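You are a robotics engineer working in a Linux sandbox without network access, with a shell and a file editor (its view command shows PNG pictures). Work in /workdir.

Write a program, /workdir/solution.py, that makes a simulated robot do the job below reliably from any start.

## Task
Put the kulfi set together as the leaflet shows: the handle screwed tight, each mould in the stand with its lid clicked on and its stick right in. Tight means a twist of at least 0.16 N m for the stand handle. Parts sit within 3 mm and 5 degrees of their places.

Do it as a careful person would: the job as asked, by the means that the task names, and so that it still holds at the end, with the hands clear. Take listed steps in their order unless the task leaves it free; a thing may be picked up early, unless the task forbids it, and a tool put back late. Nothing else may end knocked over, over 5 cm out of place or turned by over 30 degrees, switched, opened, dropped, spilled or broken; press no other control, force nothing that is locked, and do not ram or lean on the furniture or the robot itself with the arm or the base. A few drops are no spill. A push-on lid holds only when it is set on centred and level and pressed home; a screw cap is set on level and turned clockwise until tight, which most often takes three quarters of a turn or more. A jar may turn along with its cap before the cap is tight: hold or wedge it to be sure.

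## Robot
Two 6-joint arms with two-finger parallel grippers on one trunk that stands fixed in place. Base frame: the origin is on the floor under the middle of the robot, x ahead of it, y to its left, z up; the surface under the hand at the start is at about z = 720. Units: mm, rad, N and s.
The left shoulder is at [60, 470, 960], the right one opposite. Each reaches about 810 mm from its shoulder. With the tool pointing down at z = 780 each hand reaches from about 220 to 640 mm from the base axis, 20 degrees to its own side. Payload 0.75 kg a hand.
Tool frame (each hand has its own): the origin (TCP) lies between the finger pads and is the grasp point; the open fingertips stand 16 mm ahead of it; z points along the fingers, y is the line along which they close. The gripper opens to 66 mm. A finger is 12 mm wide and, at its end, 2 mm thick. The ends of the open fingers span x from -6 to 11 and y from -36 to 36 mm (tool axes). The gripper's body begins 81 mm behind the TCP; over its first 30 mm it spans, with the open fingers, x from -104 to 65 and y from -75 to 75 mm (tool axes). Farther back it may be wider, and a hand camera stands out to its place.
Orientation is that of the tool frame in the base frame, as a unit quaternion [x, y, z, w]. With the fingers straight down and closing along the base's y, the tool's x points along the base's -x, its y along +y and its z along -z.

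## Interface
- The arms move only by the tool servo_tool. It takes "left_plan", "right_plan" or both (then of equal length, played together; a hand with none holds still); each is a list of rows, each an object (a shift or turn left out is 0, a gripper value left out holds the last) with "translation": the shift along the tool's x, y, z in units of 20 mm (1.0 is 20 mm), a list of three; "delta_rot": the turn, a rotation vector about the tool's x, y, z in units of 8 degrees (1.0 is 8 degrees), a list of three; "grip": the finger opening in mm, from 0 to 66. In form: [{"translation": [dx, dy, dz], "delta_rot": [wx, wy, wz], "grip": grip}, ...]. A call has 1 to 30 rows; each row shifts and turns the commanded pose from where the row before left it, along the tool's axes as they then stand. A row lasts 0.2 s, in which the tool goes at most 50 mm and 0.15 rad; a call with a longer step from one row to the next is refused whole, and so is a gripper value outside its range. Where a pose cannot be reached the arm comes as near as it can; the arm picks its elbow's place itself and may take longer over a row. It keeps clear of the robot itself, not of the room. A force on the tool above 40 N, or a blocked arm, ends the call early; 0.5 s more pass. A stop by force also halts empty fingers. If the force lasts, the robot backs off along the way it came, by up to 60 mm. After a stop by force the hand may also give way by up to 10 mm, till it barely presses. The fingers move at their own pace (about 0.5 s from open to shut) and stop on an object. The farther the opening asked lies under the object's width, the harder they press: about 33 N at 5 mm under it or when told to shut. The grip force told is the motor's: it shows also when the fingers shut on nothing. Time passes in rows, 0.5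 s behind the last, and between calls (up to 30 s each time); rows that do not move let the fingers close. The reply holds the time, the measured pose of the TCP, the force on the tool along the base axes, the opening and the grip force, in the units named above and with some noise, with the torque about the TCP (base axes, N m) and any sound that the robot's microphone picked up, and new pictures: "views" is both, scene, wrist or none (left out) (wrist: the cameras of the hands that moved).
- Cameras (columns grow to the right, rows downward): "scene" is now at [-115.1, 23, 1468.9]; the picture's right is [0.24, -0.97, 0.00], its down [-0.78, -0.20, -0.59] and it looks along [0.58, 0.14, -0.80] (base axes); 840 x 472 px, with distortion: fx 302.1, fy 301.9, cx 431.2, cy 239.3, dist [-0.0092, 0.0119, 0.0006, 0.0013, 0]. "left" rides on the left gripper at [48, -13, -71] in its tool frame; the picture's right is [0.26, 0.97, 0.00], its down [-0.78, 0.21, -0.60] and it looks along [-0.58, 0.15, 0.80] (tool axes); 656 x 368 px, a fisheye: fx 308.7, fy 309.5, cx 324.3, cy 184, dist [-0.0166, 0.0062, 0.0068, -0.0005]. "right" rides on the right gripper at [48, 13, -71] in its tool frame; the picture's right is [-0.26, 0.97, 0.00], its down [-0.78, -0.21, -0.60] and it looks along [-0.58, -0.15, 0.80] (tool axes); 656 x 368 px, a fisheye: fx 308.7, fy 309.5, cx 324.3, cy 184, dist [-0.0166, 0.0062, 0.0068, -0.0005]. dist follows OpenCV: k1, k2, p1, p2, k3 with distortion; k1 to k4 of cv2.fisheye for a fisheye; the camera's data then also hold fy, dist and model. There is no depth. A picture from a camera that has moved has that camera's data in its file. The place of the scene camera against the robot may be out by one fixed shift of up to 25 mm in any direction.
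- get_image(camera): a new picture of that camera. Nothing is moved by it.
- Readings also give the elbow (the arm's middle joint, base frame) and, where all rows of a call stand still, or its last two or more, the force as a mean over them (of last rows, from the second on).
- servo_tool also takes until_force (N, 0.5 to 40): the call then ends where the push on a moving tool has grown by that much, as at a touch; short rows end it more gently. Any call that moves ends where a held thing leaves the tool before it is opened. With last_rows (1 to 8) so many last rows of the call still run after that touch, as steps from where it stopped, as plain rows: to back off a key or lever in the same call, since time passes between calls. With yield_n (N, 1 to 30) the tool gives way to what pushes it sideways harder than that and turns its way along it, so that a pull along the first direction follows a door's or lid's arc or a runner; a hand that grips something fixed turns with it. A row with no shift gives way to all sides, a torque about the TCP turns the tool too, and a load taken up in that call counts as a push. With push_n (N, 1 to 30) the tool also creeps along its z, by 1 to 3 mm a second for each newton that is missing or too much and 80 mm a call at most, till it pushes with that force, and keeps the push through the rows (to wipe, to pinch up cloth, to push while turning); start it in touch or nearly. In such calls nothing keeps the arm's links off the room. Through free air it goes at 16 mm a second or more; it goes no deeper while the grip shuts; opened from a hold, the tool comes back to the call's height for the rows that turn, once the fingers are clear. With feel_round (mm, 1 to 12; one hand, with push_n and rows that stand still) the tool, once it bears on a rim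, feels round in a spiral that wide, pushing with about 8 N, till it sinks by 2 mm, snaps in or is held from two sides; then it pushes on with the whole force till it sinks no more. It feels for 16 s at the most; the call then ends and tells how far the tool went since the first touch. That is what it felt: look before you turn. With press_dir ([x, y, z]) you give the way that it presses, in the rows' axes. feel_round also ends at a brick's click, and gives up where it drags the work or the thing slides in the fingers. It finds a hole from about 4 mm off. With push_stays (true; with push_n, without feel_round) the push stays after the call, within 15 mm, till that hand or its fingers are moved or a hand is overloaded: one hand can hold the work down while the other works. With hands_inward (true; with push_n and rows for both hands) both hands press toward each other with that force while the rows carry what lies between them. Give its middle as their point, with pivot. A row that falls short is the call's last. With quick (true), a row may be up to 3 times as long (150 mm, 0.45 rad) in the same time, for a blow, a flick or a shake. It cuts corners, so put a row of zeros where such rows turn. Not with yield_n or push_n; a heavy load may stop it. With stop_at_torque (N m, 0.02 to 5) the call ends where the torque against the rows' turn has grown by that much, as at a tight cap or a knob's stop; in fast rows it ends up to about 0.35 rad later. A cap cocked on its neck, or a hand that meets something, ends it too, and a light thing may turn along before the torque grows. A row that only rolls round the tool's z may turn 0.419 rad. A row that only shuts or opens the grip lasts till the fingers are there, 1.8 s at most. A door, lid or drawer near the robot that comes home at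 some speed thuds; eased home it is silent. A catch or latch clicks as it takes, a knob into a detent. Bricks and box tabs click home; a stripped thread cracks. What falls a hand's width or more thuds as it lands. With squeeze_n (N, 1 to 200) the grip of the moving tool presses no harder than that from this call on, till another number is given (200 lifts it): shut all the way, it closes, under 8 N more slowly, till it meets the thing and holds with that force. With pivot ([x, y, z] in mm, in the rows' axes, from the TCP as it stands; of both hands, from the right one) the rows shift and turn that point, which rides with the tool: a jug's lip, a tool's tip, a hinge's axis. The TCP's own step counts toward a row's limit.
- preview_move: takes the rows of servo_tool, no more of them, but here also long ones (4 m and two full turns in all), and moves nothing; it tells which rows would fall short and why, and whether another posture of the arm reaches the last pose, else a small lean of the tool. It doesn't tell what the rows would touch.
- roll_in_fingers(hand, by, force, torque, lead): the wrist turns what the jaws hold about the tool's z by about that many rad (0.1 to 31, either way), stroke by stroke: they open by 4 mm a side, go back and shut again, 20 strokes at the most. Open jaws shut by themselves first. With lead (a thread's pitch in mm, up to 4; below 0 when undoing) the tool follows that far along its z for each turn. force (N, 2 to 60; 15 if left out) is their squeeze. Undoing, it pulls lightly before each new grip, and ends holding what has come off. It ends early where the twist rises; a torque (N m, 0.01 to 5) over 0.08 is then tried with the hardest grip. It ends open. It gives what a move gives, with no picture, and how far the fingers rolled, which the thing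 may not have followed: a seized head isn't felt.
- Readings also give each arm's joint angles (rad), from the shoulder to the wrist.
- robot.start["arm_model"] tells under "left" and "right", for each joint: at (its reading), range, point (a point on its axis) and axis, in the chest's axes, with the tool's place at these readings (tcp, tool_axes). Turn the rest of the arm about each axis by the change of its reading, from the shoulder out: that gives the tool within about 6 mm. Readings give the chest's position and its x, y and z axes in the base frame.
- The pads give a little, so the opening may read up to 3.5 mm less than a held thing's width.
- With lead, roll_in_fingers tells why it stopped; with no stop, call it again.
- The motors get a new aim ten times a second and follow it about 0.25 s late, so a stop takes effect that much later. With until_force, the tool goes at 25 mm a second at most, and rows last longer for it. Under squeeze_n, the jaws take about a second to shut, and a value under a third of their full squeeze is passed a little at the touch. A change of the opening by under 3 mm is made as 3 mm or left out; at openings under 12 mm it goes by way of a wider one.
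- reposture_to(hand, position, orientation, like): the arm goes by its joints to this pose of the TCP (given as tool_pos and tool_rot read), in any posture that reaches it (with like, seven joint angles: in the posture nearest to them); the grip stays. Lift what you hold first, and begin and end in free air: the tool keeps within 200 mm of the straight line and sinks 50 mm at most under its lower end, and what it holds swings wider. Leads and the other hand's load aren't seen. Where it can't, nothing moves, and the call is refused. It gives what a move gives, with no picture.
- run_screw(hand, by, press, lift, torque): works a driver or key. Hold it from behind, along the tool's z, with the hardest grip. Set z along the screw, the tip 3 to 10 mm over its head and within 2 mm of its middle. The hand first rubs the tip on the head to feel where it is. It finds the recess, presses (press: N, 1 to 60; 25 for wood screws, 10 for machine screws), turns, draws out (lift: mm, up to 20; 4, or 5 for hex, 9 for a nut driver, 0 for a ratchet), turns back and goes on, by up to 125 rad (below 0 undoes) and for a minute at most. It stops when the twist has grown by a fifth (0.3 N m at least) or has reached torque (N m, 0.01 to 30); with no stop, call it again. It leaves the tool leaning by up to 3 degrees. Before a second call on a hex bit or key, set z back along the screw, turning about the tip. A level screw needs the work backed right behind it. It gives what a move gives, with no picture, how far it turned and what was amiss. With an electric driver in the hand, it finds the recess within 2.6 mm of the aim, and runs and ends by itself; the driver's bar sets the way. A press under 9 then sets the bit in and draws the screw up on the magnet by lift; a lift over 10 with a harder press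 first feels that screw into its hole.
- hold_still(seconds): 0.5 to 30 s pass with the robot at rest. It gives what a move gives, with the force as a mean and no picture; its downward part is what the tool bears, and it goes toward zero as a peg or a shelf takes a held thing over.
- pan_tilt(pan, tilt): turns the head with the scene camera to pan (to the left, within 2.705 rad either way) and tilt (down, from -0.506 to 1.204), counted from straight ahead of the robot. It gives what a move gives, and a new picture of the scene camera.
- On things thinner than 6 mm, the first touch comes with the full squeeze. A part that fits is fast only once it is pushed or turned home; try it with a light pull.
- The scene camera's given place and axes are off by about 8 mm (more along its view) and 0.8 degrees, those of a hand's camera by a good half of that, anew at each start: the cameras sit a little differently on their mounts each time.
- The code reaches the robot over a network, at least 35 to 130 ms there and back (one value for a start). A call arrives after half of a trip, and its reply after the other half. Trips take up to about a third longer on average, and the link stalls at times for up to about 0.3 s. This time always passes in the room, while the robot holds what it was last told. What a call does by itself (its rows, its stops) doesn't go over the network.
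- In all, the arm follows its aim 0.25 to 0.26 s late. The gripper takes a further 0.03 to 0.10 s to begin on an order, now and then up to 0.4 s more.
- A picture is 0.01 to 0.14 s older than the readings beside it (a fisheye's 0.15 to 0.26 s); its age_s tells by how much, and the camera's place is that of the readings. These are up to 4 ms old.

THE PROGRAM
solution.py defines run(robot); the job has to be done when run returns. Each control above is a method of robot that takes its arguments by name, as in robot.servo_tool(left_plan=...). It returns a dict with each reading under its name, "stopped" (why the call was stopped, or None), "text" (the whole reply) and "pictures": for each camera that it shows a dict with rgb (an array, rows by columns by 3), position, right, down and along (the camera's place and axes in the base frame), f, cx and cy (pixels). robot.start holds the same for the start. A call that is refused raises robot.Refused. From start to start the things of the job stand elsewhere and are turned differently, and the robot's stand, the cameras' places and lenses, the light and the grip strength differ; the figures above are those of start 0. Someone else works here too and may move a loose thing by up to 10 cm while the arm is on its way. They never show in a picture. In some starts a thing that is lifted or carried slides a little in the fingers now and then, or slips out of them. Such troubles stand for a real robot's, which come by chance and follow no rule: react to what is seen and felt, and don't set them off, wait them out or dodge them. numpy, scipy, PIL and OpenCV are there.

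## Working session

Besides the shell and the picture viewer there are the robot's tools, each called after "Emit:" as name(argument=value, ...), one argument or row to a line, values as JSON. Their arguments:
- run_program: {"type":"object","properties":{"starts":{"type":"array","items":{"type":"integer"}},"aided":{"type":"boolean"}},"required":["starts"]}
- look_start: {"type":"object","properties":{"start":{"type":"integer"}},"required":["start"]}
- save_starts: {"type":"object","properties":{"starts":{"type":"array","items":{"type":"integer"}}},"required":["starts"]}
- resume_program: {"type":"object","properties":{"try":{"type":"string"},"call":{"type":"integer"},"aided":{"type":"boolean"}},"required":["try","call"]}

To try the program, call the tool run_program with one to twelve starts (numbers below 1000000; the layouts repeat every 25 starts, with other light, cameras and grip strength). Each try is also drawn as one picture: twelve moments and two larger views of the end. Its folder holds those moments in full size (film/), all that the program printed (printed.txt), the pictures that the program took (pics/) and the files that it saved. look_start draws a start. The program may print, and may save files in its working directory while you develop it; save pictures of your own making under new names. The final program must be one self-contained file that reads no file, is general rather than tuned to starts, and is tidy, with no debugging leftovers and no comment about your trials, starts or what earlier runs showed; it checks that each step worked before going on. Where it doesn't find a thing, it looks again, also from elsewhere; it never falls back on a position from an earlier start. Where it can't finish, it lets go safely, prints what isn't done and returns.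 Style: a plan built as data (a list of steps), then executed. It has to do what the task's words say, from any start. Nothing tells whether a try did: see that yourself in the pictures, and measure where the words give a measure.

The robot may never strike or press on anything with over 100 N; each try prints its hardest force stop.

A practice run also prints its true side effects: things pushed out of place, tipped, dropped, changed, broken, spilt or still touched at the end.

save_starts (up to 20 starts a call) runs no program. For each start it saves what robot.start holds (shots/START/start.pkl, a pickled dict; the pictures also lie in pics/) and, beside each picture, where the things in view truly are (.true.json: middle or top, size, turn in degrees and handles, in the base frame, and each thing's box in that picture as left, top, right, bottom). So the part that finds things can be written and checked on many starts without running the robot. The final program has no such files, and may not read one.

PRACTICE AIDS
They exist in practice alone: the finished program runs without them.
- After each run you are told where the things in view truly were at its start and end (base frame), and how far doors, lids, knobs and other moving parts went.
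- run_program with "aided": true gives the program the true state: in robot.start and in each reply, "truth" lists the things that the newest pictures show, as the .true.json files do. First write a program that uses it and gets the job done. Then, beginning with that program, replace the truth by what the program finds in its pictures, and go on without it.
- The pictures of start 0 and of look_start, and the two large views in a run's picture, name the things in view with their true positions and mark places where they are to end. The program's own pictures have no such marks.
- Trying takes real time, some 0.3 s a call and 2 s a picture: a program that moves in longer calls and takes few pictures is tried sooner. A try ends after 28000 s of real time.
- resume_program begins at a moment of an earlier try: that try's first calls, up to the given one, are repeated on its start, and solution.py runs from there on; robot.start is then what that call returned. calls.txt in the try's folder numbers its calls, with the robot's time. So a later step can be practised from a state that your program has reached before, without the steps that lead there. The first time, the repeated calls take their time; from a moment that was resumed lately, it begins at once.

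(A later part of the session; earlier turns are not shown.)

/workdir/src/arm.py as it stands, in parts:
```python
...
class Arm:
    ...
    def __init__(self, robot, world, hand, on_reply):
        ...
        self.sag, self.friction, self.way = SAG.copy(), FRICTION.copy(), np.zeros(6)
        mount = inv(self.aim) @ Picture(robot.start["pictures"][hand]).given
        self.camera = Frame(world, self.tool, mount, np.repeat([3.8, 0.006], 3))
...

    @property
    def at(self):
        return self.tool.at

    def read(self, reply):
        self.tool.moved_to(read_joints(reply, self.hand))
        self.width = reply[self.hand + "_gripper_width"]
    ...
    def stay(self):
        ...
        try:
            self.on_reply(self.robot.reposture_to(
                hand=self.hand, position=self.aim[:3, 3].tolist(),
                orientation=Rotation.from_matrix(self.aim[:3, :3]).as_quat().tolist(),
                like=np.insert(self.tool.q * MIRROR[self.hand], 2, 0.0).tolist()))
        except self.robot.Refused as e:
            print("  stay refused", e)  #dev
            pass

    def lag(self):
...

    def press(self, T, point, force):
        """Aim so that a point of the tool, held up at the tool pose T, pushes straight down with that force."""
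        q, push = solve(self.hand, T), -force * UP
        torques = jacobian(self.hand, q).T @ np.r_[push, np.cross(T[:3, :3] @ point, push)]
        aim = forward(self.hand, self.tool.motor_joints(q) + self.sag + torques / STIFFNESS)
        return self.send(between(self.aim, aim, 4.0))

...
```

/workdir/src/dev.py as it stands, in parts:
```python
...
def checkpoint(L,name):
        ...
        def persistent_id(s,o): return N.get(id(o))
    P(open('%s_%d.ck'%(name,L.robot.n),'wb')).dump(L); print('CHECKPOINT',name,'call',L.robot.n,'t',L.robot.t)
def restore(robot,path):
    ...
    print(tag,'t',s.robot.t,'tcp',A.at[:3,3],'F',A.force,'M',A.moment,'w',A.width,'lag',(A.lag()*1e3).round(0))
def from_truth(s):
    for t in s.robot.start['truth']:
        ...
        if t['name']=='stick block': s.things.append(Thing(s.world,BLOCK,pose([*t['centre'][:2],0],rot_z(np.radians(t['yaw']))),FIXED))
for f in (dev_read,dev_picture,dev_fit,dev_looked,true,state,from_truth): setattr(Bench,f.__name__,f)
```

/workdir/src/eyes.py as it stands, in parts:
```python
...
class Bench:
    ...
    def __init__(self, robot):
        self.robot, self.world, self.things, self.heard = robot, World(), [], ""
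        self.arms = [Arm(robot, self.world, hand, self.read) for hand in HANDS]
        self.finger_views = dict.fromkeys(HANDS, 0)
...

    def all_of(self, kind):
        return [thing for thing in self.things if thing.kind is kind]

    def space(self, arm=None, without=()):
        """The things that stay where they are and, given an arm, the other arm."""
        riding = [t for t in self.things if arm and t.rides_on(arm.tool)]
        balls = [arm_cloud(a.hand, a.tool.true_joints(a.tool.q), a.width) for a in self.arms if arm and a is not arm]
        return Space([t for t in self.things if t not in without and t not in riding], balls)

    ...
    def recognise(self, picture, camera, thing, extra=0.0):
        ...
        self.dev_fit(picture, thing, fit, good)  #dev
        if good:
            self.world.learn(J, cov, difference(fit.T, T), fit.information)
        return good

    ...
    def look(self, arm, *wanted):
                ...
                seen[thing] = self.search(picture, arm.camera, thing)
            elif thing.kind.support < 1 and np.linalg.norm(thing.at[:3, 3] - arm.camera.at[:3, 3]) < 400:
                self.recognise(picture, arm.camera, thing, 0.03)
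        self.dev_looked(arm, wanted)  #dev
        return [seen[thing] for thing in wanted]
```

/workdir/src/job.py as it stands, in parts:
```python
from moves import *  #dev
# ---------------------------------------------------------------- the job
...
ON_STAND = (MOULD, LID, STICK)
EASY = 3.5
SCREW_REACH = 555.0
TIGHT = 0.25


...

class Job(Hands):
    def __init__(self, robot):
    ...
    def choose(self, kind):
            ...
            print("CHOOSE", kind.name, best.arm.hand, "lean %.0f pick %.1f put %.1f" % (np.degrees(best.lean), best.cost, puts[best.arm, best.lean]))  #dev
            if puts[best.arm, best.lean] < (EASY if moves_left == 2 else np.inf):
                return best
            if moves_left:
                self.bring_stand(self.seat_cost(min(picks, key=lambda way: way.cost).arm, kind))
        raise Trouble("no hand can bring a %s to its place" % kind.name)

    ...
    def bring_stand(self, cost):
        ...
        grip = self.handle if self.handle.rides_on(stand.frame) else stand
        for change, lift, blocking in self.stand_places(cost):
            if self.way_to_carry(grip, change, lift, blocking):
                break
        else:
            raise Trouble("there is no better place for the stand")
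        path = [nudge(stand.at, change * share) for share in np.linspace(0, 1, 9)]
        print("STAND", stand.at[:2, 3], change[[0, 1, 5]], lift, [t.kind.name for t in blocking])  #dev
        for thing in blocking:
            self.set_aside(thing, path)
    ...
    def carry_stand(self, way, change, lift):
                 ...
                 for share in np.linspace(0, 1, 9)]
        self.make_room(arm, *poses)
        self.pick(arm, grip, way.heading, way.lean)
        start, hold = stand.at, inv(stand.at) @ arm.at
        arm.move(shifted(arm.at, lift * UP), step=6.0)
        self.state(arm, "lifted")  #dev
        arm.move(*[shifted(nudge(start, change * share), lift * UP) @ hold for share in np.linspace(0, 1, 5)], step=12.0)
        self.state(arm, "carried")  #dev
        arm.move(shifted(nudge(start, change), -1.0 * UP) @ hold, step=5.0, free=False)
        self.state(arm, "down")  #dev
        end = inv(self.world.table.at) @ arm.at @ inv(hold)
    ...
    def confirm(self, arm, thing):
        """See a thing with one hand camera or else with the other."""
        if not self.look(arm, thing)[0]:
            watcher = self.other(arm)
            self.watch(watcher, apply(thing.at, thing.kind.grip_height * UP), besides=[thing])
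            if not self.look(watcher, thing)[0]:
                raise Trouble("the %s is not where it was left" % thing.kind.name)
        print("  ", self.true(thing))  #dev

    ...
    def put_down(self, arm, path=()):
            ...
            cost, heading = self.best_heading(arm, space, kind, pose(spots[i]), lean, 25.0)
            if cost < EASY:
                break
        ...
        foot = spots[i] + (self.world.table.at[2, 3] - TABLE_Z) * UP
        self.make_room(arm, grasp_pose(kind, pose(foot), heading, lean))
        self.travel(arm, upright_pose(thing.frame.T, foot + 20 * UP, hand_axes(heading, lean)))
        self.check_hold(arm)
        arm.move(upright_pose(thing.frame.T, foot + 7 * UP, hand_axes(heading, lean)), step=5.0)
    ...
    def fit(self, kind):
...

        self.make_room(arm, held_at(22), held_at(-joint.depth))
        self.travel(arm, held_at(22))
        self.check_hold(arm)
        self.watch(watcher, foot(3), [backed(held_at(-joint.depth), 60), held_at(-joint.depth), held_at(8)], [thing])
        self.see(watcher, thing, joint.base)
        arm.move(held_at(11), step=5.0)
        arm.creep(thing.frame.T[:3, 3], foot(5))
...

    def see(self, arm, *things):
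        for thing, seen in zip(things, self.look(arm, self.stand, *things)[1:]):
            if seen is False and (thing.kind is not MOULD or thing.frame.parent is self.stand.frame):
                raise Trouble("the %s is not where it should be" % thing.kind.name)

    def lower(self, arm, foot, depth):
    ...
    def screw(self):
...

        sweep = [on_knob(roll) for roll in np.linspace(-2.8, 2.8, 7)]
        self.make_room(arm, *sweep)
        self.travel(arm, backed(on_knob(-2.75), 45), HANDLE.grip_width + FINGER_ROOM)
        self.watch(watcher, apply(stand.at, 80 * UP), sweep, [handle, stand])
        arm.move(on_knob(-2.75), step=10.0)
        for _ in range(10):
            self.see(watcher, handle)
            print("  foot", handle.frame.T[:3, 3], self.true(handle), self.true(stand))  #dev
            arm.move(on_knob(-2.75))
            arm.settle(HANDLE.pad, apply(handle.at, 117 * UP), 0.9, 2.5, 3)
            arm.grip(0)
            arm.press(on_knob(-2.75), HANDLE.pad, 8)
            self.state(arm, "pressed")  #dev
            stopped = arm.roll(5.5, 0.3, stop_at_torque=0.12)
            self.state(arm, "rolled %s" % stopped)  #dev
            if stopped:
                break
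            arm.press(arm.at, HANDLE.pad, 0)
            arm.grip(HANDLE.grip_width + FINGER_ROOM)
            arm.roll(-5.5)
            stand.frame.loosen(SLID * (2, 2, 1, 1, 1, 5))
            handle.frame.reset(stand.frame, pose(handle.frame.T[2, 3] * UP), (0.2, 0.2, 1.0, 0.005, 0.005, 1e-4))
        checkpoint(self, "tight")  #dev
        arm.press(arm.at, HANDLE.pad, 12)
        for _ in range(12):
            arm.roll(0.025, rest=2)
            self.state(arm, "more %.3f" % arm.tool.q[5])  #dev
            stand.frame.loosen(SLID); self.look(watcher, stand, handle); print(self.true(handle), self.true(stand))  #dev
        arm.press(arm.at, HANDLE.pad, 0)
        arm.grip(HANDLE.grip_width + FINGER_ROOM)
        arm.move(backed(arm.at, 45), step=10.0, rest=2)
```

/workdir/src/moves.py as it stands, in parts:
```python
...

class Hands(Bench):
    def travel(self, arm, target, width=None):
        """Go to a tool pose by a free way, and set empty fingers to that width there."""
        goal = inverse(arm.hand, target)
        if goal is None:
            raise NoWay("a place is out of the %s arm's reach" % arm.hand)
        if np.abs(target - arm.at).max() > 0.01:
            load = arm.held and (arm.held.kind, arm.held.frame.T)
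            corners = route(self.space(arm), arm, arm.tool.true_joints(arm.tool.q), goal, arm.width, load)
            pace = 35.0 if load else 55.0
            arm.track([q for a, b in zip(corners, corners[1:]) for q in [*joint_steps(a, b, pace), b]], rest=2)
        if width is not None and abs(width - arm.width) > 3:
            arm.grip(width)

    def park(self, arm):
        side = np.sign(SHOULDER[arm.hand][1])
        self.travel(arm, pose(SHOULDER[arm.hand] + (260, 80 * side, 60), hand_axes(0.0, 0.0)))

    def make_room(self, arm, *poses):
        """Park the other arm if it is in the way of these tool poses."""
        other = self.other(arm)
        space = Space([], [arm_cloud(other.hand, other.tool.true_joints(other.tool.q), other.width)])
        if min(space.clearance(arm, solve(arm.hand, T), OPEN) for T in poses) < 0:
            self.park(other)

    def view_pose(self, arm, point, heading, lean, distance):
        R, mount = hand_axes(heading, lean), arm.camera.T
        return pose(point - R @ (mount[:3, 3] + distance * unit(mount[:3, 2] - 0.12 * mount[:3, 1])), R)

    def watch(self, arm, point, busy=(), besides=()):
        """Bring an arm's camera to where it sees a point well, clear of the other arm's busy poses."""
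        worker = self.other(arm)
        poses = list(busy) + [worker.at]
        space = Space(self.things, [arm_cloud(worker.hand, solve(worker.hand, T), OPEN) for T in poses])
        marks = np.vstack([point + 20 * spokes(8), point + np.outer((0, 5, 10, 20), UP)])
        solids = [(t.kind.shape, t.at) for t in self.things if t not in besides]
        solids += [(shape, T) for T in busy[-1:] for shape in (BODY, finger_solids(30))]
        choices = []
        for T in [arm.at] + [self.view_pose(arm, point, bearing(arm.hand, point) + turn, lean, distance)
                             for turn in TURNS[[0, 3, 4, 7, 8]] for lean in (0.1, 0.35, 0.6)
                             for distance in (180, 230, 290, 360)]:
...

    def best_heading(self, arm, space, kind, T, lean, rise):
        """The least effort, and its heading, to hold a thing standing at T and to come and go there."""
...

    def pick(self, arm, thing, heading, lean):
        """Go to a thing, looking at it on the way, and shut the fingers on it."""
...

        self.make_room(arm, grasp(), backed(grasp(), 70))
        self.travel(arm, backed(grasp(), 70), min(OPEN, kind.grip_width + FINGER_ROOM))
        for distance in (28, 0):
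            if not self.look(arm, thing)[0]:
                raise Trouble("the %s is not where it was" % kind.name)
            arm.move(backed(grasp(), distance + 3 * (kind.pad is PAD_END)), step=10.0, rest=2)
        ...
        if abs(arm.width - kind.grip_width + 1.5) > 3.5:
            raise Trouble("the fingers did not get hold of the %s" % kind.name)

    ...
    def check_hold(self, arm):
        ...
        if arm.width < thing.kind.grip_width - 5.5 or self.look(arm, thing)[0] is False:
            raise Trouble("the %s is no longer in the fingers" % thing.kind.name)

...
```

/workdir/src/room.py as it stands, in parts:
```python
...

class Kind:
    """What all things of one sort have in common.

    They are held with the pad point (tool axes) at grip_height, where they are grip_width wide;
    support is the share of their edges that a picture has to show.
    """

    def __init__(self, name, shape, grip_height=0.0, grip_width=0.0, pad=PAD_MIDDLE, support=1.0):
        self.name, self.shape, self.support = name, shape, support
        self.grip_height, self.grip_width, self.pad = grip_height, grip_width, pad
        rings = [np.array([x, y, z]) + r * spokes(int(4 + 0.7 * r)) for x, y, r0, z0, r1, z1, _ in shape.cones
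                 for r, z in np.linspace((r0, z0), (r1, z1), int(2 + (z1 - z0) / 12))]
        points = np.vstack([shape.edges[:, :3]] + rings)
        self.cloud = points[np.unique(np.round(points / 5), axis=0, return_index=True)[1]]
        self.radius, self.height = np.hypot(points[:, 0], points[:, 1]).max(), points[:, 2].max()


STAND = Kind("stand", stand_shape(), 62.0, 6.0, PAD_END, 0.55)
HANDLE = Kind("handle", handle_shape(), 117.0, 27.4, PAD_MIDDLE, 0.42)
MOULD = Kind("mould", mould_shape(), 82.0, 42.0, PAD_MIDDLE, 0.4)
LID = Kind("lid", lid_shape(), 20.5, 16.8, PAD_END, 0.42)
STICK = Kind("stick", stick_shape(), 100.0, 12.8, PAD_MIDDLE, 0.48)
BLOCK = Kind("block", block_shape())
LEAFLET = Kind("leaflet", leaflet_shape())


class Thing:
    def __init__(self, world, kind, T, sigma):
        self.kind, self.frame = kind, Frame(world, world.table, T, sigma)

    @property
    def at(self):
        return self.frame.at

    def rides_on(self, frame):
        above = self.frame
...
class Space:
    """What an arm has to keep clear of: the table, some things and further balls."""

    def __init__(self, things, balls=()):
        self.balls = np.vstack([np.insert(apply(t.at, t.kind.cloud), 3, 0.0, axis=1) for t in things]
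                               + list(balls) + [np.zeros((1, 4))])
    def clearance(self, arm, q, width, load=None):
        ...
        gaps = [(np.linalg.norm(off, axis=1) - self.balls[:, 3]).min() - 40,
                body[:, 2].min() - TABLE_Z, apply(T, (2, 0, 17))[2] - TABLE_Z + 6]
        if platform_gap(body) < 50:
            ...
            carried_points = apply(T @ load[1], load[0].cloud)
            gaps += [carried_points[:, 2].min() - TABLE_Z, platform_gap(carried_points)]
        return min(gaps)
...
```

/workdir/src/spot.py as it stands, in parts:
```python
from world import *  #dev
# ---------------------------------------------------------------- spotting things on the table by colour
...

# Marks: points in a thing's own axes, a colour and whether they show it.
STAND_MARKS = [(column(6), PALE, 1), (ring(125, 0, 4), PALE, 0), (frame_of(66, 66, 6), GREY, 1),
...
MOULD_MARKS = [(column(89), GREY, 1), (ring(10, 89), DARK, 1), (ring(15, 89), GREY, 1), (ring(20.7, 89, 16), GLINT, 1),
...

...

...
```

View /workdir/v/a.png

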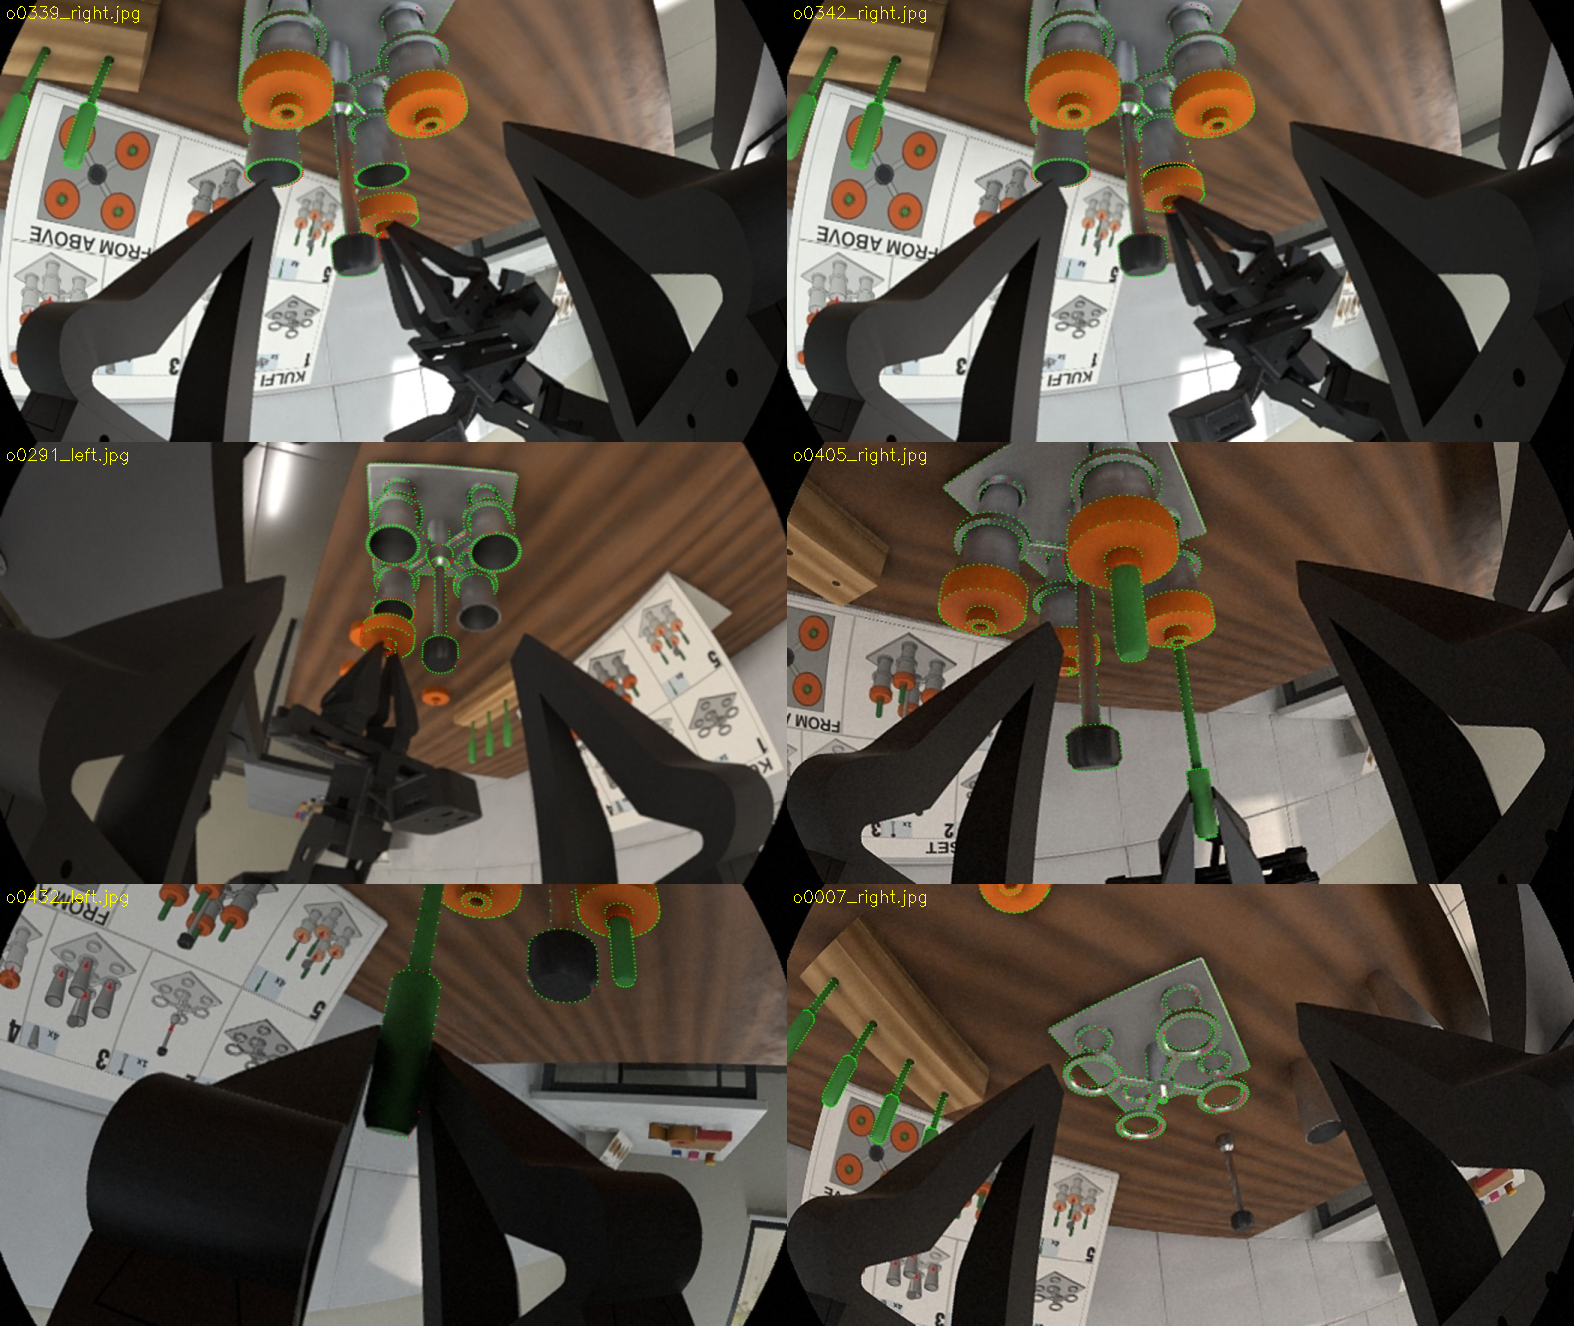

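```bash
cd /workdir && cp -r src src_ctx3 && cat > /tmp/e.py <<'EOF'
import sys,re; sys.path.insert(0,'/workdir')
from sub import sub
sub('spot.py',('(ring(31, 89), DARK, 0)]','(ring(16, 89), PALE, 0), (ring(31, 89), DARK, 0)]'))
sub('arm.py',('from world import *','from spot import *'),
('''        try:
            self.on_reply(self.robot.reposture_to(''','''        with suppress(self.robot.Refused):
            self.on_reply(self.robot.reposture_to('''),
('''        except self.robot.Refused as e:
            print("  stay refused", e)  #dev
            pass
''',''),
('''    def read(self, reply):''','''    @property
    def twist(self):
        """The torque with which the last joint turns the tool clockwise."""
        return -self.moment @ forward(self.hand, self.tool.q)[:3, 2]

    def read(self, reply):'''))
s=open('/workdir/src/room.py').read()
a=s.index('class Kind:'); b=s.index('    @property\n    def at(self):')
s=s[:a]+'''class Kind:
    """What all things of one sort have in common.

    They are held with the pad point (tool axes) at grip_height, where they are grip_width wide;
    support is the share of their edges that a picture has to show.
    """

    def __init__(self, name, count, shape, looks, grip_height=0.0, grip_width=0.0, pad=PAD_MIDDLE, support=None):
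        self.name, self.count, self.shape, self.looks, self.support = name, count, shape, looks, support
        self.grip_height, self.grip_width, self.pad = grip_height, grip_width, pad
        rings = [np.array([x, y, z]) + r * spokes(int(4 + 0.7 * r)) for x, y, r0, z0, r1, z1, _ in shape.cones
                 for r, z in np.linspace((r0, z0), (r1, z1), int(2 + (z1 - z0) / 12))]
        points = np.vstack([shape.edges[:, :3]] + rings)
        self.cloud = points[np.unique(np.round(points / 5), axis=0, return_index=True)[1]]
        self.radius, self.height = np.hypot(points[:, 0], points[:, 1]).max(), points[:, 2].max()


STAND = Kind("stand", 1, stand_shape(), STAND_LOOKS, 62.0, 6.0, PAD_END, 0.55)
HANDLE = Kind("handle", 1, handle_shape(), HANDLE_LOOKS, 117.0, 27.4, PAD_MIDDLE, 0.42)
MOULD = Kind("mould", 4, mould_shape(), MOULD_LOOKS, 82.0, 42.0, PAD_MIDDLE, 0.4)
LID = Kind("lid", 4, lid_shape(), LID_LOOKS, 20.5, 16.8, PAD_END, 0.42)
STICK = Kind("stick", 4, stick_shape(), STICK_LOOKS, 100.0, 12.8, PAD_MIDDLE, 0.48)
BLOCK = Kind("stick block", 1, block_shape(), BLOCK_LOOKS, 30.0)
LEAFLET = Kind("leaflet", 1, leaflet_shape(), LEAFLET_LOOKS)
KINDS = (STAND, HANDLE, MOULD, LID, STICK, BLOCK, LEAFLET)


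class Thing:
    """A thing that has yet to be found, or is at the place of its frame."""

    def __init__(self, world, kind):
        self.kind, self.frame = kind, Frame(world, world.table, np.eye(4), FIXED)
        self.found, self.seen = False, False

'''+s[b:]
open('/workdir/src/room.py','w').write(s)
sub('room.py',('''the table, some things and further balls."""

    def __init__(self, things, balls=()):
''','''a floor, some things and further balls."""

    def __init__(self, things, balls=(), floor=TABLE_Z):
        self.floor = floor
'''),('body[:, 2].min() - TABLE_Z, apply(T, (2, 0, 17))[2] - TABLE_Z + 6','body[:, 2].min() - self.floor, apply(T, (2, 0, 17))[2] - self.floor + 6'),
('carried_points[:, 2].min() - TABLE_Z','carried_points[:, 2].min() - self.floor'))
s=open('/workdir/src/spot.py').read()
a=s.index('# Marks:'); b=s.index('class Overview')
s=s[:a]+'''# How a thing looks when it rests on a spot of the table: its pose there, the turns to try, and marks,
# each of them some points, a colour and whether they show it.
Look = namedtuple("Look", "rest turns marks")

STAND_LOOKS = [Look(pose(), range(0, 90, 5), [
    (column(6), PALE, 1), (ring(125, 0, 4), PALE, 0), (frame_of(66, 66, 6), GREY, 1), (frame_of(60, 60, 6), PALE, 1),
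    (frame_of(82, 82, 3), GREY, 0)])]
HANDLE_LOOKS = [Look(pose(), [0], [
    (column(118), DARK, 1), (ring(7, 118), DARK, 1), (ring(24, 118), DARK, 0), (column(8, 13, 18), GREY, 1),
    (column(8, 13), DARK, 0), (ring(25, 5), WOOD, 1)])]
MOULD_LOOKS = [Look(pose(), [0], [
    (column(89), GREY, 1), (ring(10, 89), DARK, 1), (ring(15, 89), GREY, 1), (ring(20.7, 89, 16), GLINT, 1),
    (ring(16, 89), PALE, 0), (ring(31, 89), DARK, 0)])]
LID_LOOKS = [Look(pose(), [0], [
    (ring(18, 14, 3), ORANGE, 1), (ring(21, 12), ORANGE, 1), (ring(34, 7), ORANGE, 0), (ring(38, 3), WOOD, 1)])]
STICK_LOOKS = [Look(pose(8 * UP), [0], [
    (column(95), GREEN, 1), (column(80, 90, 100, 110), GREEN, 1), (column(48, 56, 64, 72), GREEN, 1),
    (column(132), GREEN, 0), (column(25), GREEN, 0), (ring(18, 40), WOOD, 1)])]
BLOCK_LOOKS = [Look(pose(), range(0, 180, 6), [
    (ring(22, 40, 3), BEECH, 1), (frame_of(94, 24, 40), BEECH, 1), (frame_of(94, 24, 4), BEECH, 1),
    (frame_of(116, 58, 20), BEECH, 0)])]
ALONG_LEAFLET = np.linspace(-200, 200, 21)
LEAFLET_LOOKS = [Look(pose(), range(-60, 61, 3), [
    (box([8], [0], [12]), PALE, 1), (box([-10], [-100, 0, 100], [0]), WOOD, 1), (box([5], ALONG_LEAFLET, [8]), PALE, 1),
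    (box([-8], ALONG_LEAFLET, [0]), WOOD, 1), (box([100], ALONG_LEAFLET, [150]), PALE, 1),
    (box([13], [-225, 225], [20]), PALE, 0)])]


'''+s[b:]
open('/workdir/src/spot.py','w').write(s)
sub('spot.py',('def spot(self, marks, places, turns, count=8):','def spot(self, look, places, count=8):'),
('at which the marks fit best','at which a look fits best'),
('for turn in turns:','for turn in np.radians(look.turns):'),('shown in marks:','shown in look.marks:'),
('pose(like[1:4], rot_z(like[4]))))','pose(like[1:4], rot_z(like[4])) @ look.rest))'))

sub('eyes.py',('''        self.robot, self.world, self.things, self.heard = robot, World(), [], ""
''','''        self.robot, self.world, self.heard = robot, World(), ""
        self.inventory = [Thing(self.world, kind) for kind in KINDS for _ in range(kind.count)]
        self.stand, self.handle = self.inventory[:2]
'''),
('''    def all_of(self, kind):''','''    @property
    def things(self):
        """The things whose places are known."""
        return [t for t in self.inventory if t.found and (self.stand.found or not t.rides_on(self.stand.frame))]

    def all_of(self, kind):'''),
('''        return Space([t for t in self.things if t not in without and t not in riding], balls)''',
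'''        unsure = [apply(t.at, t.kind.cloud)[:, 2].max() + 25 for t in self.inventory
                  if t.kind.support and not (t.seen and t in self.things)]
        return Space([t for t in self.things if t not in without and t not in riding], balls, max([TABLE_Z] + unsure))'''),
('''and, given an arm, the other arm."""''','''and, given an arm, the other arm; over all that may be anywhere."""'''),
('''        if good:
            self.world.learn''','''        if good:
            thing.seen = True
            self.world.learn'''),
('elif thing.kind.support < 1 and','elif thing.kind.support and'),
('''        return [seen[thing] for thing in wanted]''','''        return [seen.get(thing) for thing in wanted]'''),
)

s=open('/workdir/src/moves.py').read()
a=s.index('class Hands(Bench):'); b=s.index('    def best_heading')
s=s[:a]+'''class Hands(Bench):
    def __init__(self, robot):
        super().__init__(robot)
        self.used_views = []

    def travel(self, arm, target, width=None):
        """Go to a tool pose by a free way, and set empty fingers to that width there."""
        goal = inverse(arm.hand, target)
        if goal is None:
            raise NoWay("a place is out of the %s arm's reach" % arm.hand)
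        if np.abs(target - arm.at).max() > 0.01:
            load = arm.held and (arm.held.kind, arm.held.frame.T)
            corners = route(self.space(arm), arm, arm.tool.true_joints(arm.tool.q), goal, arm.width, load)
            pace = 35.0 if load else 55.0
            arm.track([q for a, b in zip(corners, corners[1:]) for q in [*joint_steps(a, b, pace), b]], rest=2)
        if width is not None and abs(width - arm.width) > 3:
            arm.grip(width)

    def park(self, arm):
        side = np.sign(SHOULDER[arm.hand][1])
        self.travel(arm, pose(SHOULDER[arm.hand] + (260, 80 * side, 60), hand_axes(0.0, 0.0)))

    def park_both(self):
        with suppress(NoWay):
            self.park(self.arms[1])
        for arm in self.arms:
            self.park(arm)

    def go_to_work(self, arm, poses, width=None):
        """Travel to the first of some tool poses; the other arm is parked if it is in the way of any."""
        other = self.other(arm)
        space = Space([], [arm_cloud(other.hand, other.tool.true_joints(other.tool.q), other.width)])
        if min(space.clearance(arm, solve(arm.hand, T), OPEN) for T in poses) > 0:
            with suppress(NoWay):
                return self.travel(arm, poses[0], width)
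        try:
            self.park(other)
            self.travel(arm, poses[0], width)
        except NoWay:
            self.park_both()
            self.travel(arm, poses[0], width)

    def view_pose(self, arm, point, heading, lean, distance):
        R, mount = hand_axes(heading, lean), arm.camera.T
        return pose(point - R @ (mount[:3, 3] + distance * unit(mount[:3, 2] - 0.12 * mount[:3, 1])), R)

    def watch(self, arm, point, busy=(), besides=()):
        """Bring an arm's camera to where it sees a point well, clear of the other arm's busy poses."""
        worker = self.other(arm)
        space = self.space(arm, balls=[arm_cloud(worker.hand, solve(worker.hand, T), OPEN) for T in busy])
        marks = np.vstack([point + 20 * spokes(8), point + np.outer((0, 5, 10, 20), UP)])
        solids = [(t.kind.shape, t.at) for t in self.things if t not in besides]
        solids += [(shape, busy[-1] if busy else worker.at) for shape in (BODY, finger_solids(30))]
        choices = []
        for T in [arm.at] + [self.view_pose(arm, point, bearing(arm.hand, point) + turn, lean, distance)
                             for turn in TURNS[[0, 3, 4, 7, 8, 9, 10]] for lean in (-0.15, 0.1, 0.35, 0.6)
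                             for distance in (180, 230, 290, 360, 440)]:
            eye, along = (T @ arm.camera.T)[:3, [3, 2]].T
            sight, distance = unit(point - eye), np.linalg.norm(point - eye)
            cost = effort(arm.hand, T, space.least(arm, [T], OPEN) - 12)
            if np.isfinite(cost) and sight @ along > 0.95 and distance < 450:
                hidden = hidden_by([(shape, shifted(at, -eye), 0.0) for shape, at in solids + [(finger_solids(OPEN), T)]],
                                   marks - eye).mean()
                same_way = abs(sight @ (busy[-1] @ worker.camera.T)[:3, 2]) if busy else 0.0
                used = sum(sight @ unit(point - place) > 0.93 for place in self.used_views)
                choices.append((0.3 * cost + 6 * hidden + distance / 120 + same_way ** 2 + 3 * used
                                + 0.4 * (np.abs(T - arm.at).max() > 0.01), T))
        for _, T in sorted(choices, key=lambda choice: choice[0])[:12]:
            with suppress(NoWay):
                return self.travel(arm, T, OPEN)
        raise NoWay("the %s camera finds no place to look from" % arm.hand)

    def inspect(self, thing, arms=None):
        """Go and look at a thing, from two places if need be; tells whether it is there."""
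        point = apply(thing.at, 0.6 * thing.kind.height * UP)
        free = [arm for arm in arms or self.arms if not arm.held]
        arm = min(free, key=lambda arm: np.linalg.norm(point - SHOULDER[arm.hand]))
        for _ in range(2):
            try:
                self.watch(arm, point, besides=[thing])
            except NoWay:
                self.park_both()
                self.watch(arm, point, besides=[thing])
            if self.look(arm, thing)[0]:
                return True
            self.used_views.append(arm.camera.at[:3, 3])
        return False

    def lose(self, thing, reason):
        """Forget where a thing is; returns the trouble to raise."""
        thing.found = thing.seen = False
        thing.frame.reset(self.world.table, pose(R=thing.at[:3, :3] if thing is self.stand else np.eye(3)), FIXED)
        for arm in self.arms:
            arm.held = None if arm.held is thing else arm.held
        return Trouble("the %s %s" % (thing.kind.name, reason))

'''+s[b:]
open('/workdir/src/moves.py','w').write(s)
sub('eyes.py',('def space(self, arm=None, without=()):','def space(self, arm=None, without=(), balls=()):'),
('''        balls = [arm_cloud(a.hand, a.tool.true_joints(a.tool.q), a.width) for a in self.arms if arm and a is not arm]
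''','''        balls = [*balls] + [arm_cloud(a.hand, a.joints, a.width) for a in self.arms if arm and a is not arm]
'''))
sub('arm.py',('''    @property
    def twist''','''    @property
    def joints(self):
        return self.tool.true_joints(self.tool.q)

    @property
    def twist'''))
sub('moves.py',('other.tool.true_joints(other.tool.q)','other.joints'),('arm.tool.true_joints(arm.tool.q)','arm.joints'),
('''        self.make_room(arm, grasp(), backed(grasp(), 70))
        self.travel(arm, backed(grasp(), 70), min(OPEN, kind.grip_width + FINGER_ROOM))
''','''        self.go_to_work(arm, [backed(grasp(), 70), grasp(), *later], min(OPEN, kind.grip_width + FINGER_ROOM))
'''),('def pick(self, arm, thing, heading, lean):','def pick(self, arm, thing, heading, lean, later=()):'),
('raise Trouble("the %s is not where it was" % kind.name)','raise self.lose(thing, "is not where it was")'),
('raise Trouble("the fingers did not get hold of the %s" % kind.name)','raise self.lose(thing, "did not come between the fingers")'),
('raise Trouble("the %s is no longer in the fingers" % thing.kind.name)','raise self.lose(thing, "is no longer in the fingers")'),
)
EOF
python3 /tmp/e.py
cat > src/survey.py <<'EOF'
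from moves import *  #dev
# ---------------------------------------------------------------- finding the things

HEAD_TILT = 0.9
HEAD_DOUBT = np.repeat([14.0, 0.012], 3)
SEARCH_PLACES = [(330, 250), (560, 250), (280, 0), (480, 0), (330, 480), (560, 480), (680, 100)]


class Survey(Hands):
    def __init__(self, robot):
        super().__init__(robot)
        self.head = self.table_view = self.table_top = None
        self.places = table_grid((300, 600), (-400, 400), 4)
        self.stand_views = dict.fromkeys(HANDS, 0)

    def beyond_table(self, points):
        """By how many pixels points lie outside the table top as the head camera sees it."""
        return (self.table_view.pixels(points) @ self.table_top[:, :2].T + self.table_top[:, 2]).max(1)

    def on_table(self, point, radius):
        return self.beyond_table(point + radius * spokes(12)).max() < 0

    def view_from_head(self):
        self.park_both()
        if self.head is None:
            self.read(self.robot.pan_tilt(pan=0.0, tilt=HEAD_TILT))
        picture = Picture(self.robot.get_image(camera="scene")["pictures"]["scene"])
        self.head = self.head or Frame(self.world, None, picture.given, HEAD_DOUBT)
        self.table_view = Overview(picture, self.head, self.places)
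        self.table_top = self.table_view.table_top()
        grid = table_grid((150, 1000), (-800, 800), 4)
        self.places = grid[self.beyond_table(grid) < 15]
        return self.table_view

    def overviews(self):
        """Views of the table: from the head, then from the hands at one place after the other."""
        yield self.view_from_head()
        for x, y in SEARCH_PLACES:
            for arm in [arm for arm in self.arms if not arm.held]:
                with suppress(NoWay):
                    self.watch(arm, np.array([x, y * np.sign(SHOULDER[arm.hand][1]), TABLE_Z]))
                    picture = Picture(self.robot.get_image(camera=arm.hand)["pictures"][arm.hand])
                    yield Overview(picture, arm.camera, self.places)

    def note(self, view, thing, T):
        """Take in that a view shows a thing at T."""
        T = shifted(T, -TABLE_Z * UP)
        if thing is self.stand:
            T = min((T @ pose(R=rot_z(k * np.pi / 2)) for k in range(4)), key=lambda T: -T[:3, 0] @ thing.frame.T[:3, 0])
        tilt = 0.03 if thing.kind is STICK else 1e-3
        doubt = (300, 300, 0.05, tilt, tilt, 0.04 if thing is self.stand else 1e-4)
        thing.frame.reset(self.world.table, T, doubt)
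        X, J, cov = self.world.expect(view.camera, thing.frame)
        offset = thing.kind.grip_height * X[:3, 2]
        ray = unit(X[:3, 3] + offset)
        across = (np.eye(3) - np.outer(ray, ray)) @ carried(offset)[:3] / 3.0
        self.world.learn(J, cov, np.zeros(6), across.T @ across)
        thing.found, thing.seen = True, not thing.kind.support

    def explained(self, view, kind, T):
        """Whether what looks like a thing of that kind at T is a part of one that is already known."""
        eye, point = view.camera.at[:3, 3], apply(T, [kind.grip_height * UP])
        solids = [(t.kind.shape, shifted(t.at, -eye), 4.0) for t in self.things if t.kind.support and t is not self.stand]
        on_stand = self.stand.found and np.abs(apply(inv(self.stand.at), T[:3, 3])[:2]).max() < PLATE
        return bool(kind.support and (on_stand or hidden_by(solids, 1.3 * (point - eye))[0]))

    def calibrate(self):
        """Learn the errors of each arm and its camera by looking at the stand from several sides."""
        for arm in sorted(self.arms, key=lambda arm: np.linalg.norm(self.stand.at[:3, 3] - SHOULDER[arm.hand])):
            while self.stand_views[arm.hand] < 3:
                self.stand_views[arm.hand] += 1
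                self.inspect(self.stand, [arm])
                self.used_views.append(arm.camera.at[:3, 3])
        self.used_views.clear()

    def survey(self):
        """Find all that is not found yet, and make sure of each with a hand camera."""
        views, candidates = self.overviews(), {}
        while not all(thing.seen for thing in self.inventory):
            for thing in self.inventory:
                while candidates.get(thing.kind) and not thing.found:
                    score, T = candidates[thing.kind].pop()
                    if score > 0.2 and not self.explained(view, thing.kind, T):
                        self.note(view, thing, T)
                        print("  spot", thing.kind.name, "%.2f" % score, self.true(thing))  #dev
            unsure = [thing for thing in self.things if not thing.seen]
            if unsure:
                unsure[0].found = self.inspect(unsure[0])
                if self.stand.seen:
                    self.calibrate()
            elif not all(thing.found for thing in self.inventory):
                missing = [thing.kind for thing in self.inventory if not thing.found]
                view = next(views, None)
                if view is None:
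                    raise Trouble("a %s cannot be found" % missing[0].name)
                candidates = {kind: sorted((hit for look in kind.looks for hit in view.spot(look, self.places, kind.count + 3)),
                                           key=lambda hit: hit[0]) for kind in set(missing)}
EOF
cat > /tmp/e2.py <<'EOF'
import sys,re; sys.path.insert(0,'/workdir')
from sub import sub
sub('job.py',('from moves import','from survey import'),('class Job(Hands):','class Job(Survey):'),
('EASY = 3.5\n','EASY = 1.2\n'),('if cost < EASY:','if cost < 3 * EASY:'),
('TIGHT = 0.25\n','TIGHT, WELL_TIGHT = 0.17, 0.24\n'),
('''            if puts[best.arm, best.lean] < (EASY if moves_left == 2 else np.inf):
                return best
            if moves_left:
                self.bring_stand(self.seat_cost(min(picks, key=lambda way: way.cost).arm, kind))
''','''            easiest = min(picks, key=lambda way: way.cost)
            if best.cost + puts[best.arm, best.lean] < (easiest.cost + EASY if moves_left == 2 else np.inf):
                return best
            if moves_left:
                self.bring_stand(self.seat_cost(easiest.arm, kind))
'''),
('''        for change, lift, blocking in self.stand_places(cost):
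            if self.way_to_carry(grip, change, lift, blocking):
                break
        else:
            raise Trouble("there is no better place for the stand")
''','''        for change, lift, blocking in self.stand_places(cost):
            if np.linalg.norm(change[:3]) < 30 and abs(change[5]) < 0.3:
                return
            if self.way_to_carry(grip, change, lift, blocking):
                break
        else:
            return
'''),
('''        self.make_room(arm, *poses)
        self.pick(arm, grip, way.heading, way.lean)
        start, hold = stand.at, inv(stand.at) @ arm.at
        arm.move(shifted(arm.at, lift * UP), step=6.0)
''','''        self.pick(arm, grip, way.heading, way.lean, poses)
        start, hold, sag = stand.at, inv(stand.at) @ arm.at, arm.sag
        arm.sag = sag + arm.give(STAND_WEIGHT * UP)
        arm.settle(0 * UP, arm.at[:3, 3] + lift * UP, 4.0, 2.5, 3)
'''),
('''        arm.move(shifted(nudge(start, change), -1.0 * UP) @ hold, step=5.0, free=False)
''','''        arm.sag = sag
        arm.move(nudge(start, change) @ hold, step=3.0, free=False)
        arm.creep(0 * UP, (nudge(start, change) @ hold)[:3, 3] - UP, free=False)
'''),
('SCREW_REACH = 555.0\n','SCREW_REACH = 555.0\nSTAND_WEIGHT = 5.0\n'),
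('''        """See a thing with one hand camera or else with the other."""
        if not self.look(arm, thing)[0]:
            watcher = self.other(arm)
            self.watch(watcher, apply(thing.at, thing.kind.grip_height * UP), besides=[thing])
            if not self.look(watcher, thing)[0]:
                raise Trouble("the %s is not where it was left" % thing.kind.name)
''','''        """See a thing from where a hand camera is, or else from elsewhere."""
        if not self.look(arm, thing)[0] and not self.inspect(thing):
            raise self.lose(thing, "is not where it was left")
'''),
('''        self.make_room(arm, grasp_pose(kind, pose(foot), heading, lean))
        self.travel(arm, upright_pose(thing.frame.T, foot + 20 * UP, hand_axes(heading, lean)))
''','''        self.go_to_work(arm, [upright_pose(thing.frame.T, foot + up * UP, hand_axes(heading, lean)) for up in (20, 0)])
'''),
('''        self.make_room(arm, held_at(22), held_at(-joint.depth))
        self.travel(arm, held_at(22))
''','''        self.go_to_work(arm, [held_at(22), held_at(-joint.depth)])
'''),
('''        self.see(watcher, thing, joint.base)
        arm.move(held_at(11)''','''        self.see(watcher, thing)
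        arm.move(held_at(11)'''),
('self.see(watcher, thing, joint.base)','self.see(watcher, thing)'),
('''    def see(self, arm, *things):
        for thing, seen in zip(things, self.look(arm, self.stand, *things)[1:]):
            if seen is False and (thing.kind is not MOULD or thing.frame.parent is self.stand.frame):
                raise Trouble("the %s is not where it should be" % thing.kind.name)
''','''    def see(self, arm, thing):
        """Make sure of where a thing is against the stand."""
        stand_seen, seen = self.look(arm, self.stand, thing)
        if stand_seen is False:
            raise self.lose(self.stand, "is not where it was")
        if not seen and thing.kind is not MOULD:
            self.used_views.append(arm.camera.at[:3, 3])
            raise Trouble("the %s is not to be seen at the stand" % thing.kind.name)
'''))
s=open('/workdir/src/job.py').read()
a=s.index('        sweep = [on_knob(roll)')
s=s[:a]+'''        sweep = [on_knob(roll) for roll in np.linspace(-2.8, 2.8, 7)]
        self.go_to_work(arm, [backed(on_knob(-2.75), 45)] + sweep, HANDLE.grip_width + FINGER_ROOM)
        self.watch(watcher, apply(stand.at, 80 * UP), sweep, [handle, stand])
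        running, stopped, twist = [0.15], None, 0.0
        for _ in range(14):
            self.see(watcher, handle)
            print("  foot", handle.frame.T[:3, 3], "twist %.2f" % twist, self.true(handle), self.true(stand))  #dev
            if twist > TIGHT and handle.frame.T[2, 3] < HUB_TOP + 1.5:
                return arm.move(backed(arm.at, 45), step=10.0, rest=2)
            arm.move(on_knob(-2.75), step=10.0)
            arm.settle(HANDLE.pad, apply(handle.at, HANDLE.grip_height * UP), 0.9, 2.5, 3)
            arm.grip(0)
            if stopped:
                stopped, twist = None, self.tighten(arm, on_knob(-2.75), np.median(running))
            else:
                arm.press(on_knob(-2.75), HANDLE.pad, 8)
                stopped = arm.roll(5.5, 0.3, rest=3, stop_at_torque=0.12)
                running += [] if stopped else [arm.twist]
            self.state(arm, "rolled %s" % bool(stopped))  #dev
            arm.press(arm.at, HANDLE.pad, 0)
            arm.grip(HANDLE.grip_width + FINGER_ROOM)
            arm.roll(-2.75 - arm.joints[5])
            stand.frame.loosen(SLID * (2, 2, 1, 1, 1, 5))
            handle.frame.reset(stand.frame, pose(handle.frame.T[2, 3] * UP), (0.2, 0.2, 1.0, 0.005, 0.005, 1e-4))
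        raise Trouble("the handle does not get tight")

    def tighten(self, arm, T, running):
        """Turn on in small steps while pressing the stand down; returns the twist beyond that of free running."""
        arm.press(T, HANDLE.pad, 14)
        twists = []
        while len(twists) < 3 or (len(twists) < 18 and 0.04 < np.median(twists[-3:]) < WELL_TIGHT):
            arm.roll(0.04, rest=3)
            twists.append(arm.twist - running)
        print("TWIST running %.2f" % running, np.array(twists))  #dev
        return max(np.median(twists[i:i + 3]) for i in range(len(twists) - 2))

    # ------------------------------------------------------------ after trouble

    def recover(self):
        """Free the hands that hold nothing, and find again what has got lost."""
        for arm in self.arms:
            if arm.held and arm.width < arm.held.kind.grip_width - 5.5:
                print(self.lose(arm.held, "has slipped out of the fingers"))
            if not arm.held and arm.width < 5:
                arm.grip(30)
        self.survey()

    def wake(self):
        for arm in self.arms:
            arm.stay()


# ---------------------------------------------------------------- the plan

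Step = namedtuple("Step", "goal action arguments")
ATTEMPTS = 6

PLAN = ([Step("get the arms ready", Job.wake, ()),
         Step("find the parts", Job.survey, ()),
         Step("have the stand within reach", Job.place_stand, ()),
         Step("set the handle on the stand", Job.fit, (HANDLE,)),
         Step("screw the handle tight", Job.screw, ())]
        + [Step(goal % number, Job.fit, (kind,))
           for kind, goal in ((MOULD, "put mould %d in the stand"), (LID, "click lid %d on"), (STICK, "put stick %d in"))
           for number in range(1, kind.count + 1)]
        + [Step("take the hands clear", Job.park_both, ())])


def carry_out(job, step):
    """Do one step, starting it again after trouble; tells whether it got done."""
    job.used_views.clear()
    for attempt in range(ATTEMPTS):
        try:
            if attempt:
                job.recover()
            step.action(job, *step.arguments)
            return True
        except (Trouble, job.robot.Refused) as trouble:
            print("TROUBLE", job.robot.n, "t", job.robot.t, end=" ")  #dev
            print("%s: %s" % (step.goal, trouble))
    return False


def run(robot):
    robot = Counted(robot)  #dev
    job = Job(robot)
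    for done, step in enumerate(PLAN):
        checkpoint(job, "s%02d" % done)  #dev
        if not carry_out(job, step):
            print("Not done:", "; ".join(step.goal for step in PLAN[done:]))
            return
    print("The kulfi set is put together.")
'''
open('/workdir/src/job.py','w').write(s)
sub('arm.py',('''    def press(self, T, point, force):
        """Aim so that a point of the tool, held up at the tool pose T, pushes straight down with that force."""
        q, push = solve(self.hand, T), -force * UP
        torques = jacobian(self.hand, q).T @ np.r_[push, np.cross(T[:3, :3] @ point, push)]
        aim = forward(self.hand, self.tool.motor_joints(q) + self.sag + torques / STIFFNESS)
''','''    def give(self, force, point=0 * UP):
        """The lead that the joints need to bring a force to bear at a point of the tool."""
        return jacobian(self.hand, self.joints).T @ np.r_[force, np.cross(self.at[:3, :3] @ point, force)] / STIFFNESS

    def press(self, T, point, force):
        """Aim so that a point of the tool, held up at the tool pose T, pushes straight down with that force."""
        aim = forward(self.hand, self.tool.motor_joints(solve(self.hand, T)) + self.sag + self.give(-force * UP, point))
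'''))
s=open('/workdir/src/dev.py').read()
a=s.index('def from_truth'); b=s.index('for f in (dev_read')
s=s[:a]+s[b:].replace(',from_truth','')
s=s.replace("print('CHECKPOINT'","print('  CHECKPOINT'")
s+='''import builtins,sys,io
_LOG=open('log.txt','w')
def print(*a,**k):
    builtins.print(*a,file=_LOG,**k); _LOG.flush()
_run=run
def run(robot):
    try: _run(robot)
    finally:
        L=open('log.txt').read().split('\\n')
        builtins.print('\\n'.join([l[:130] for l in L if l.startswith(('TROUBLE','Not done','The kulfi','NO SNAP'))][:7]))
'''
open('/workdir/src/dev.py','w').write(s)
EOF
python3 /tmp/e2.py; cat > mk.sh <<'EOF'
#!/bin/bash
# mk.sh [dev [expN]]
cd /workdir; ./build.sh kin cam fit shapes parts world spot arm room eyes moves survey job "$@"
EOF
chmod +x mk.sh; ./mk.sh dev; python3 -m pyflakes solution.py 2>&1 | head
```

```text
python3.13: No module named pyflakes
```

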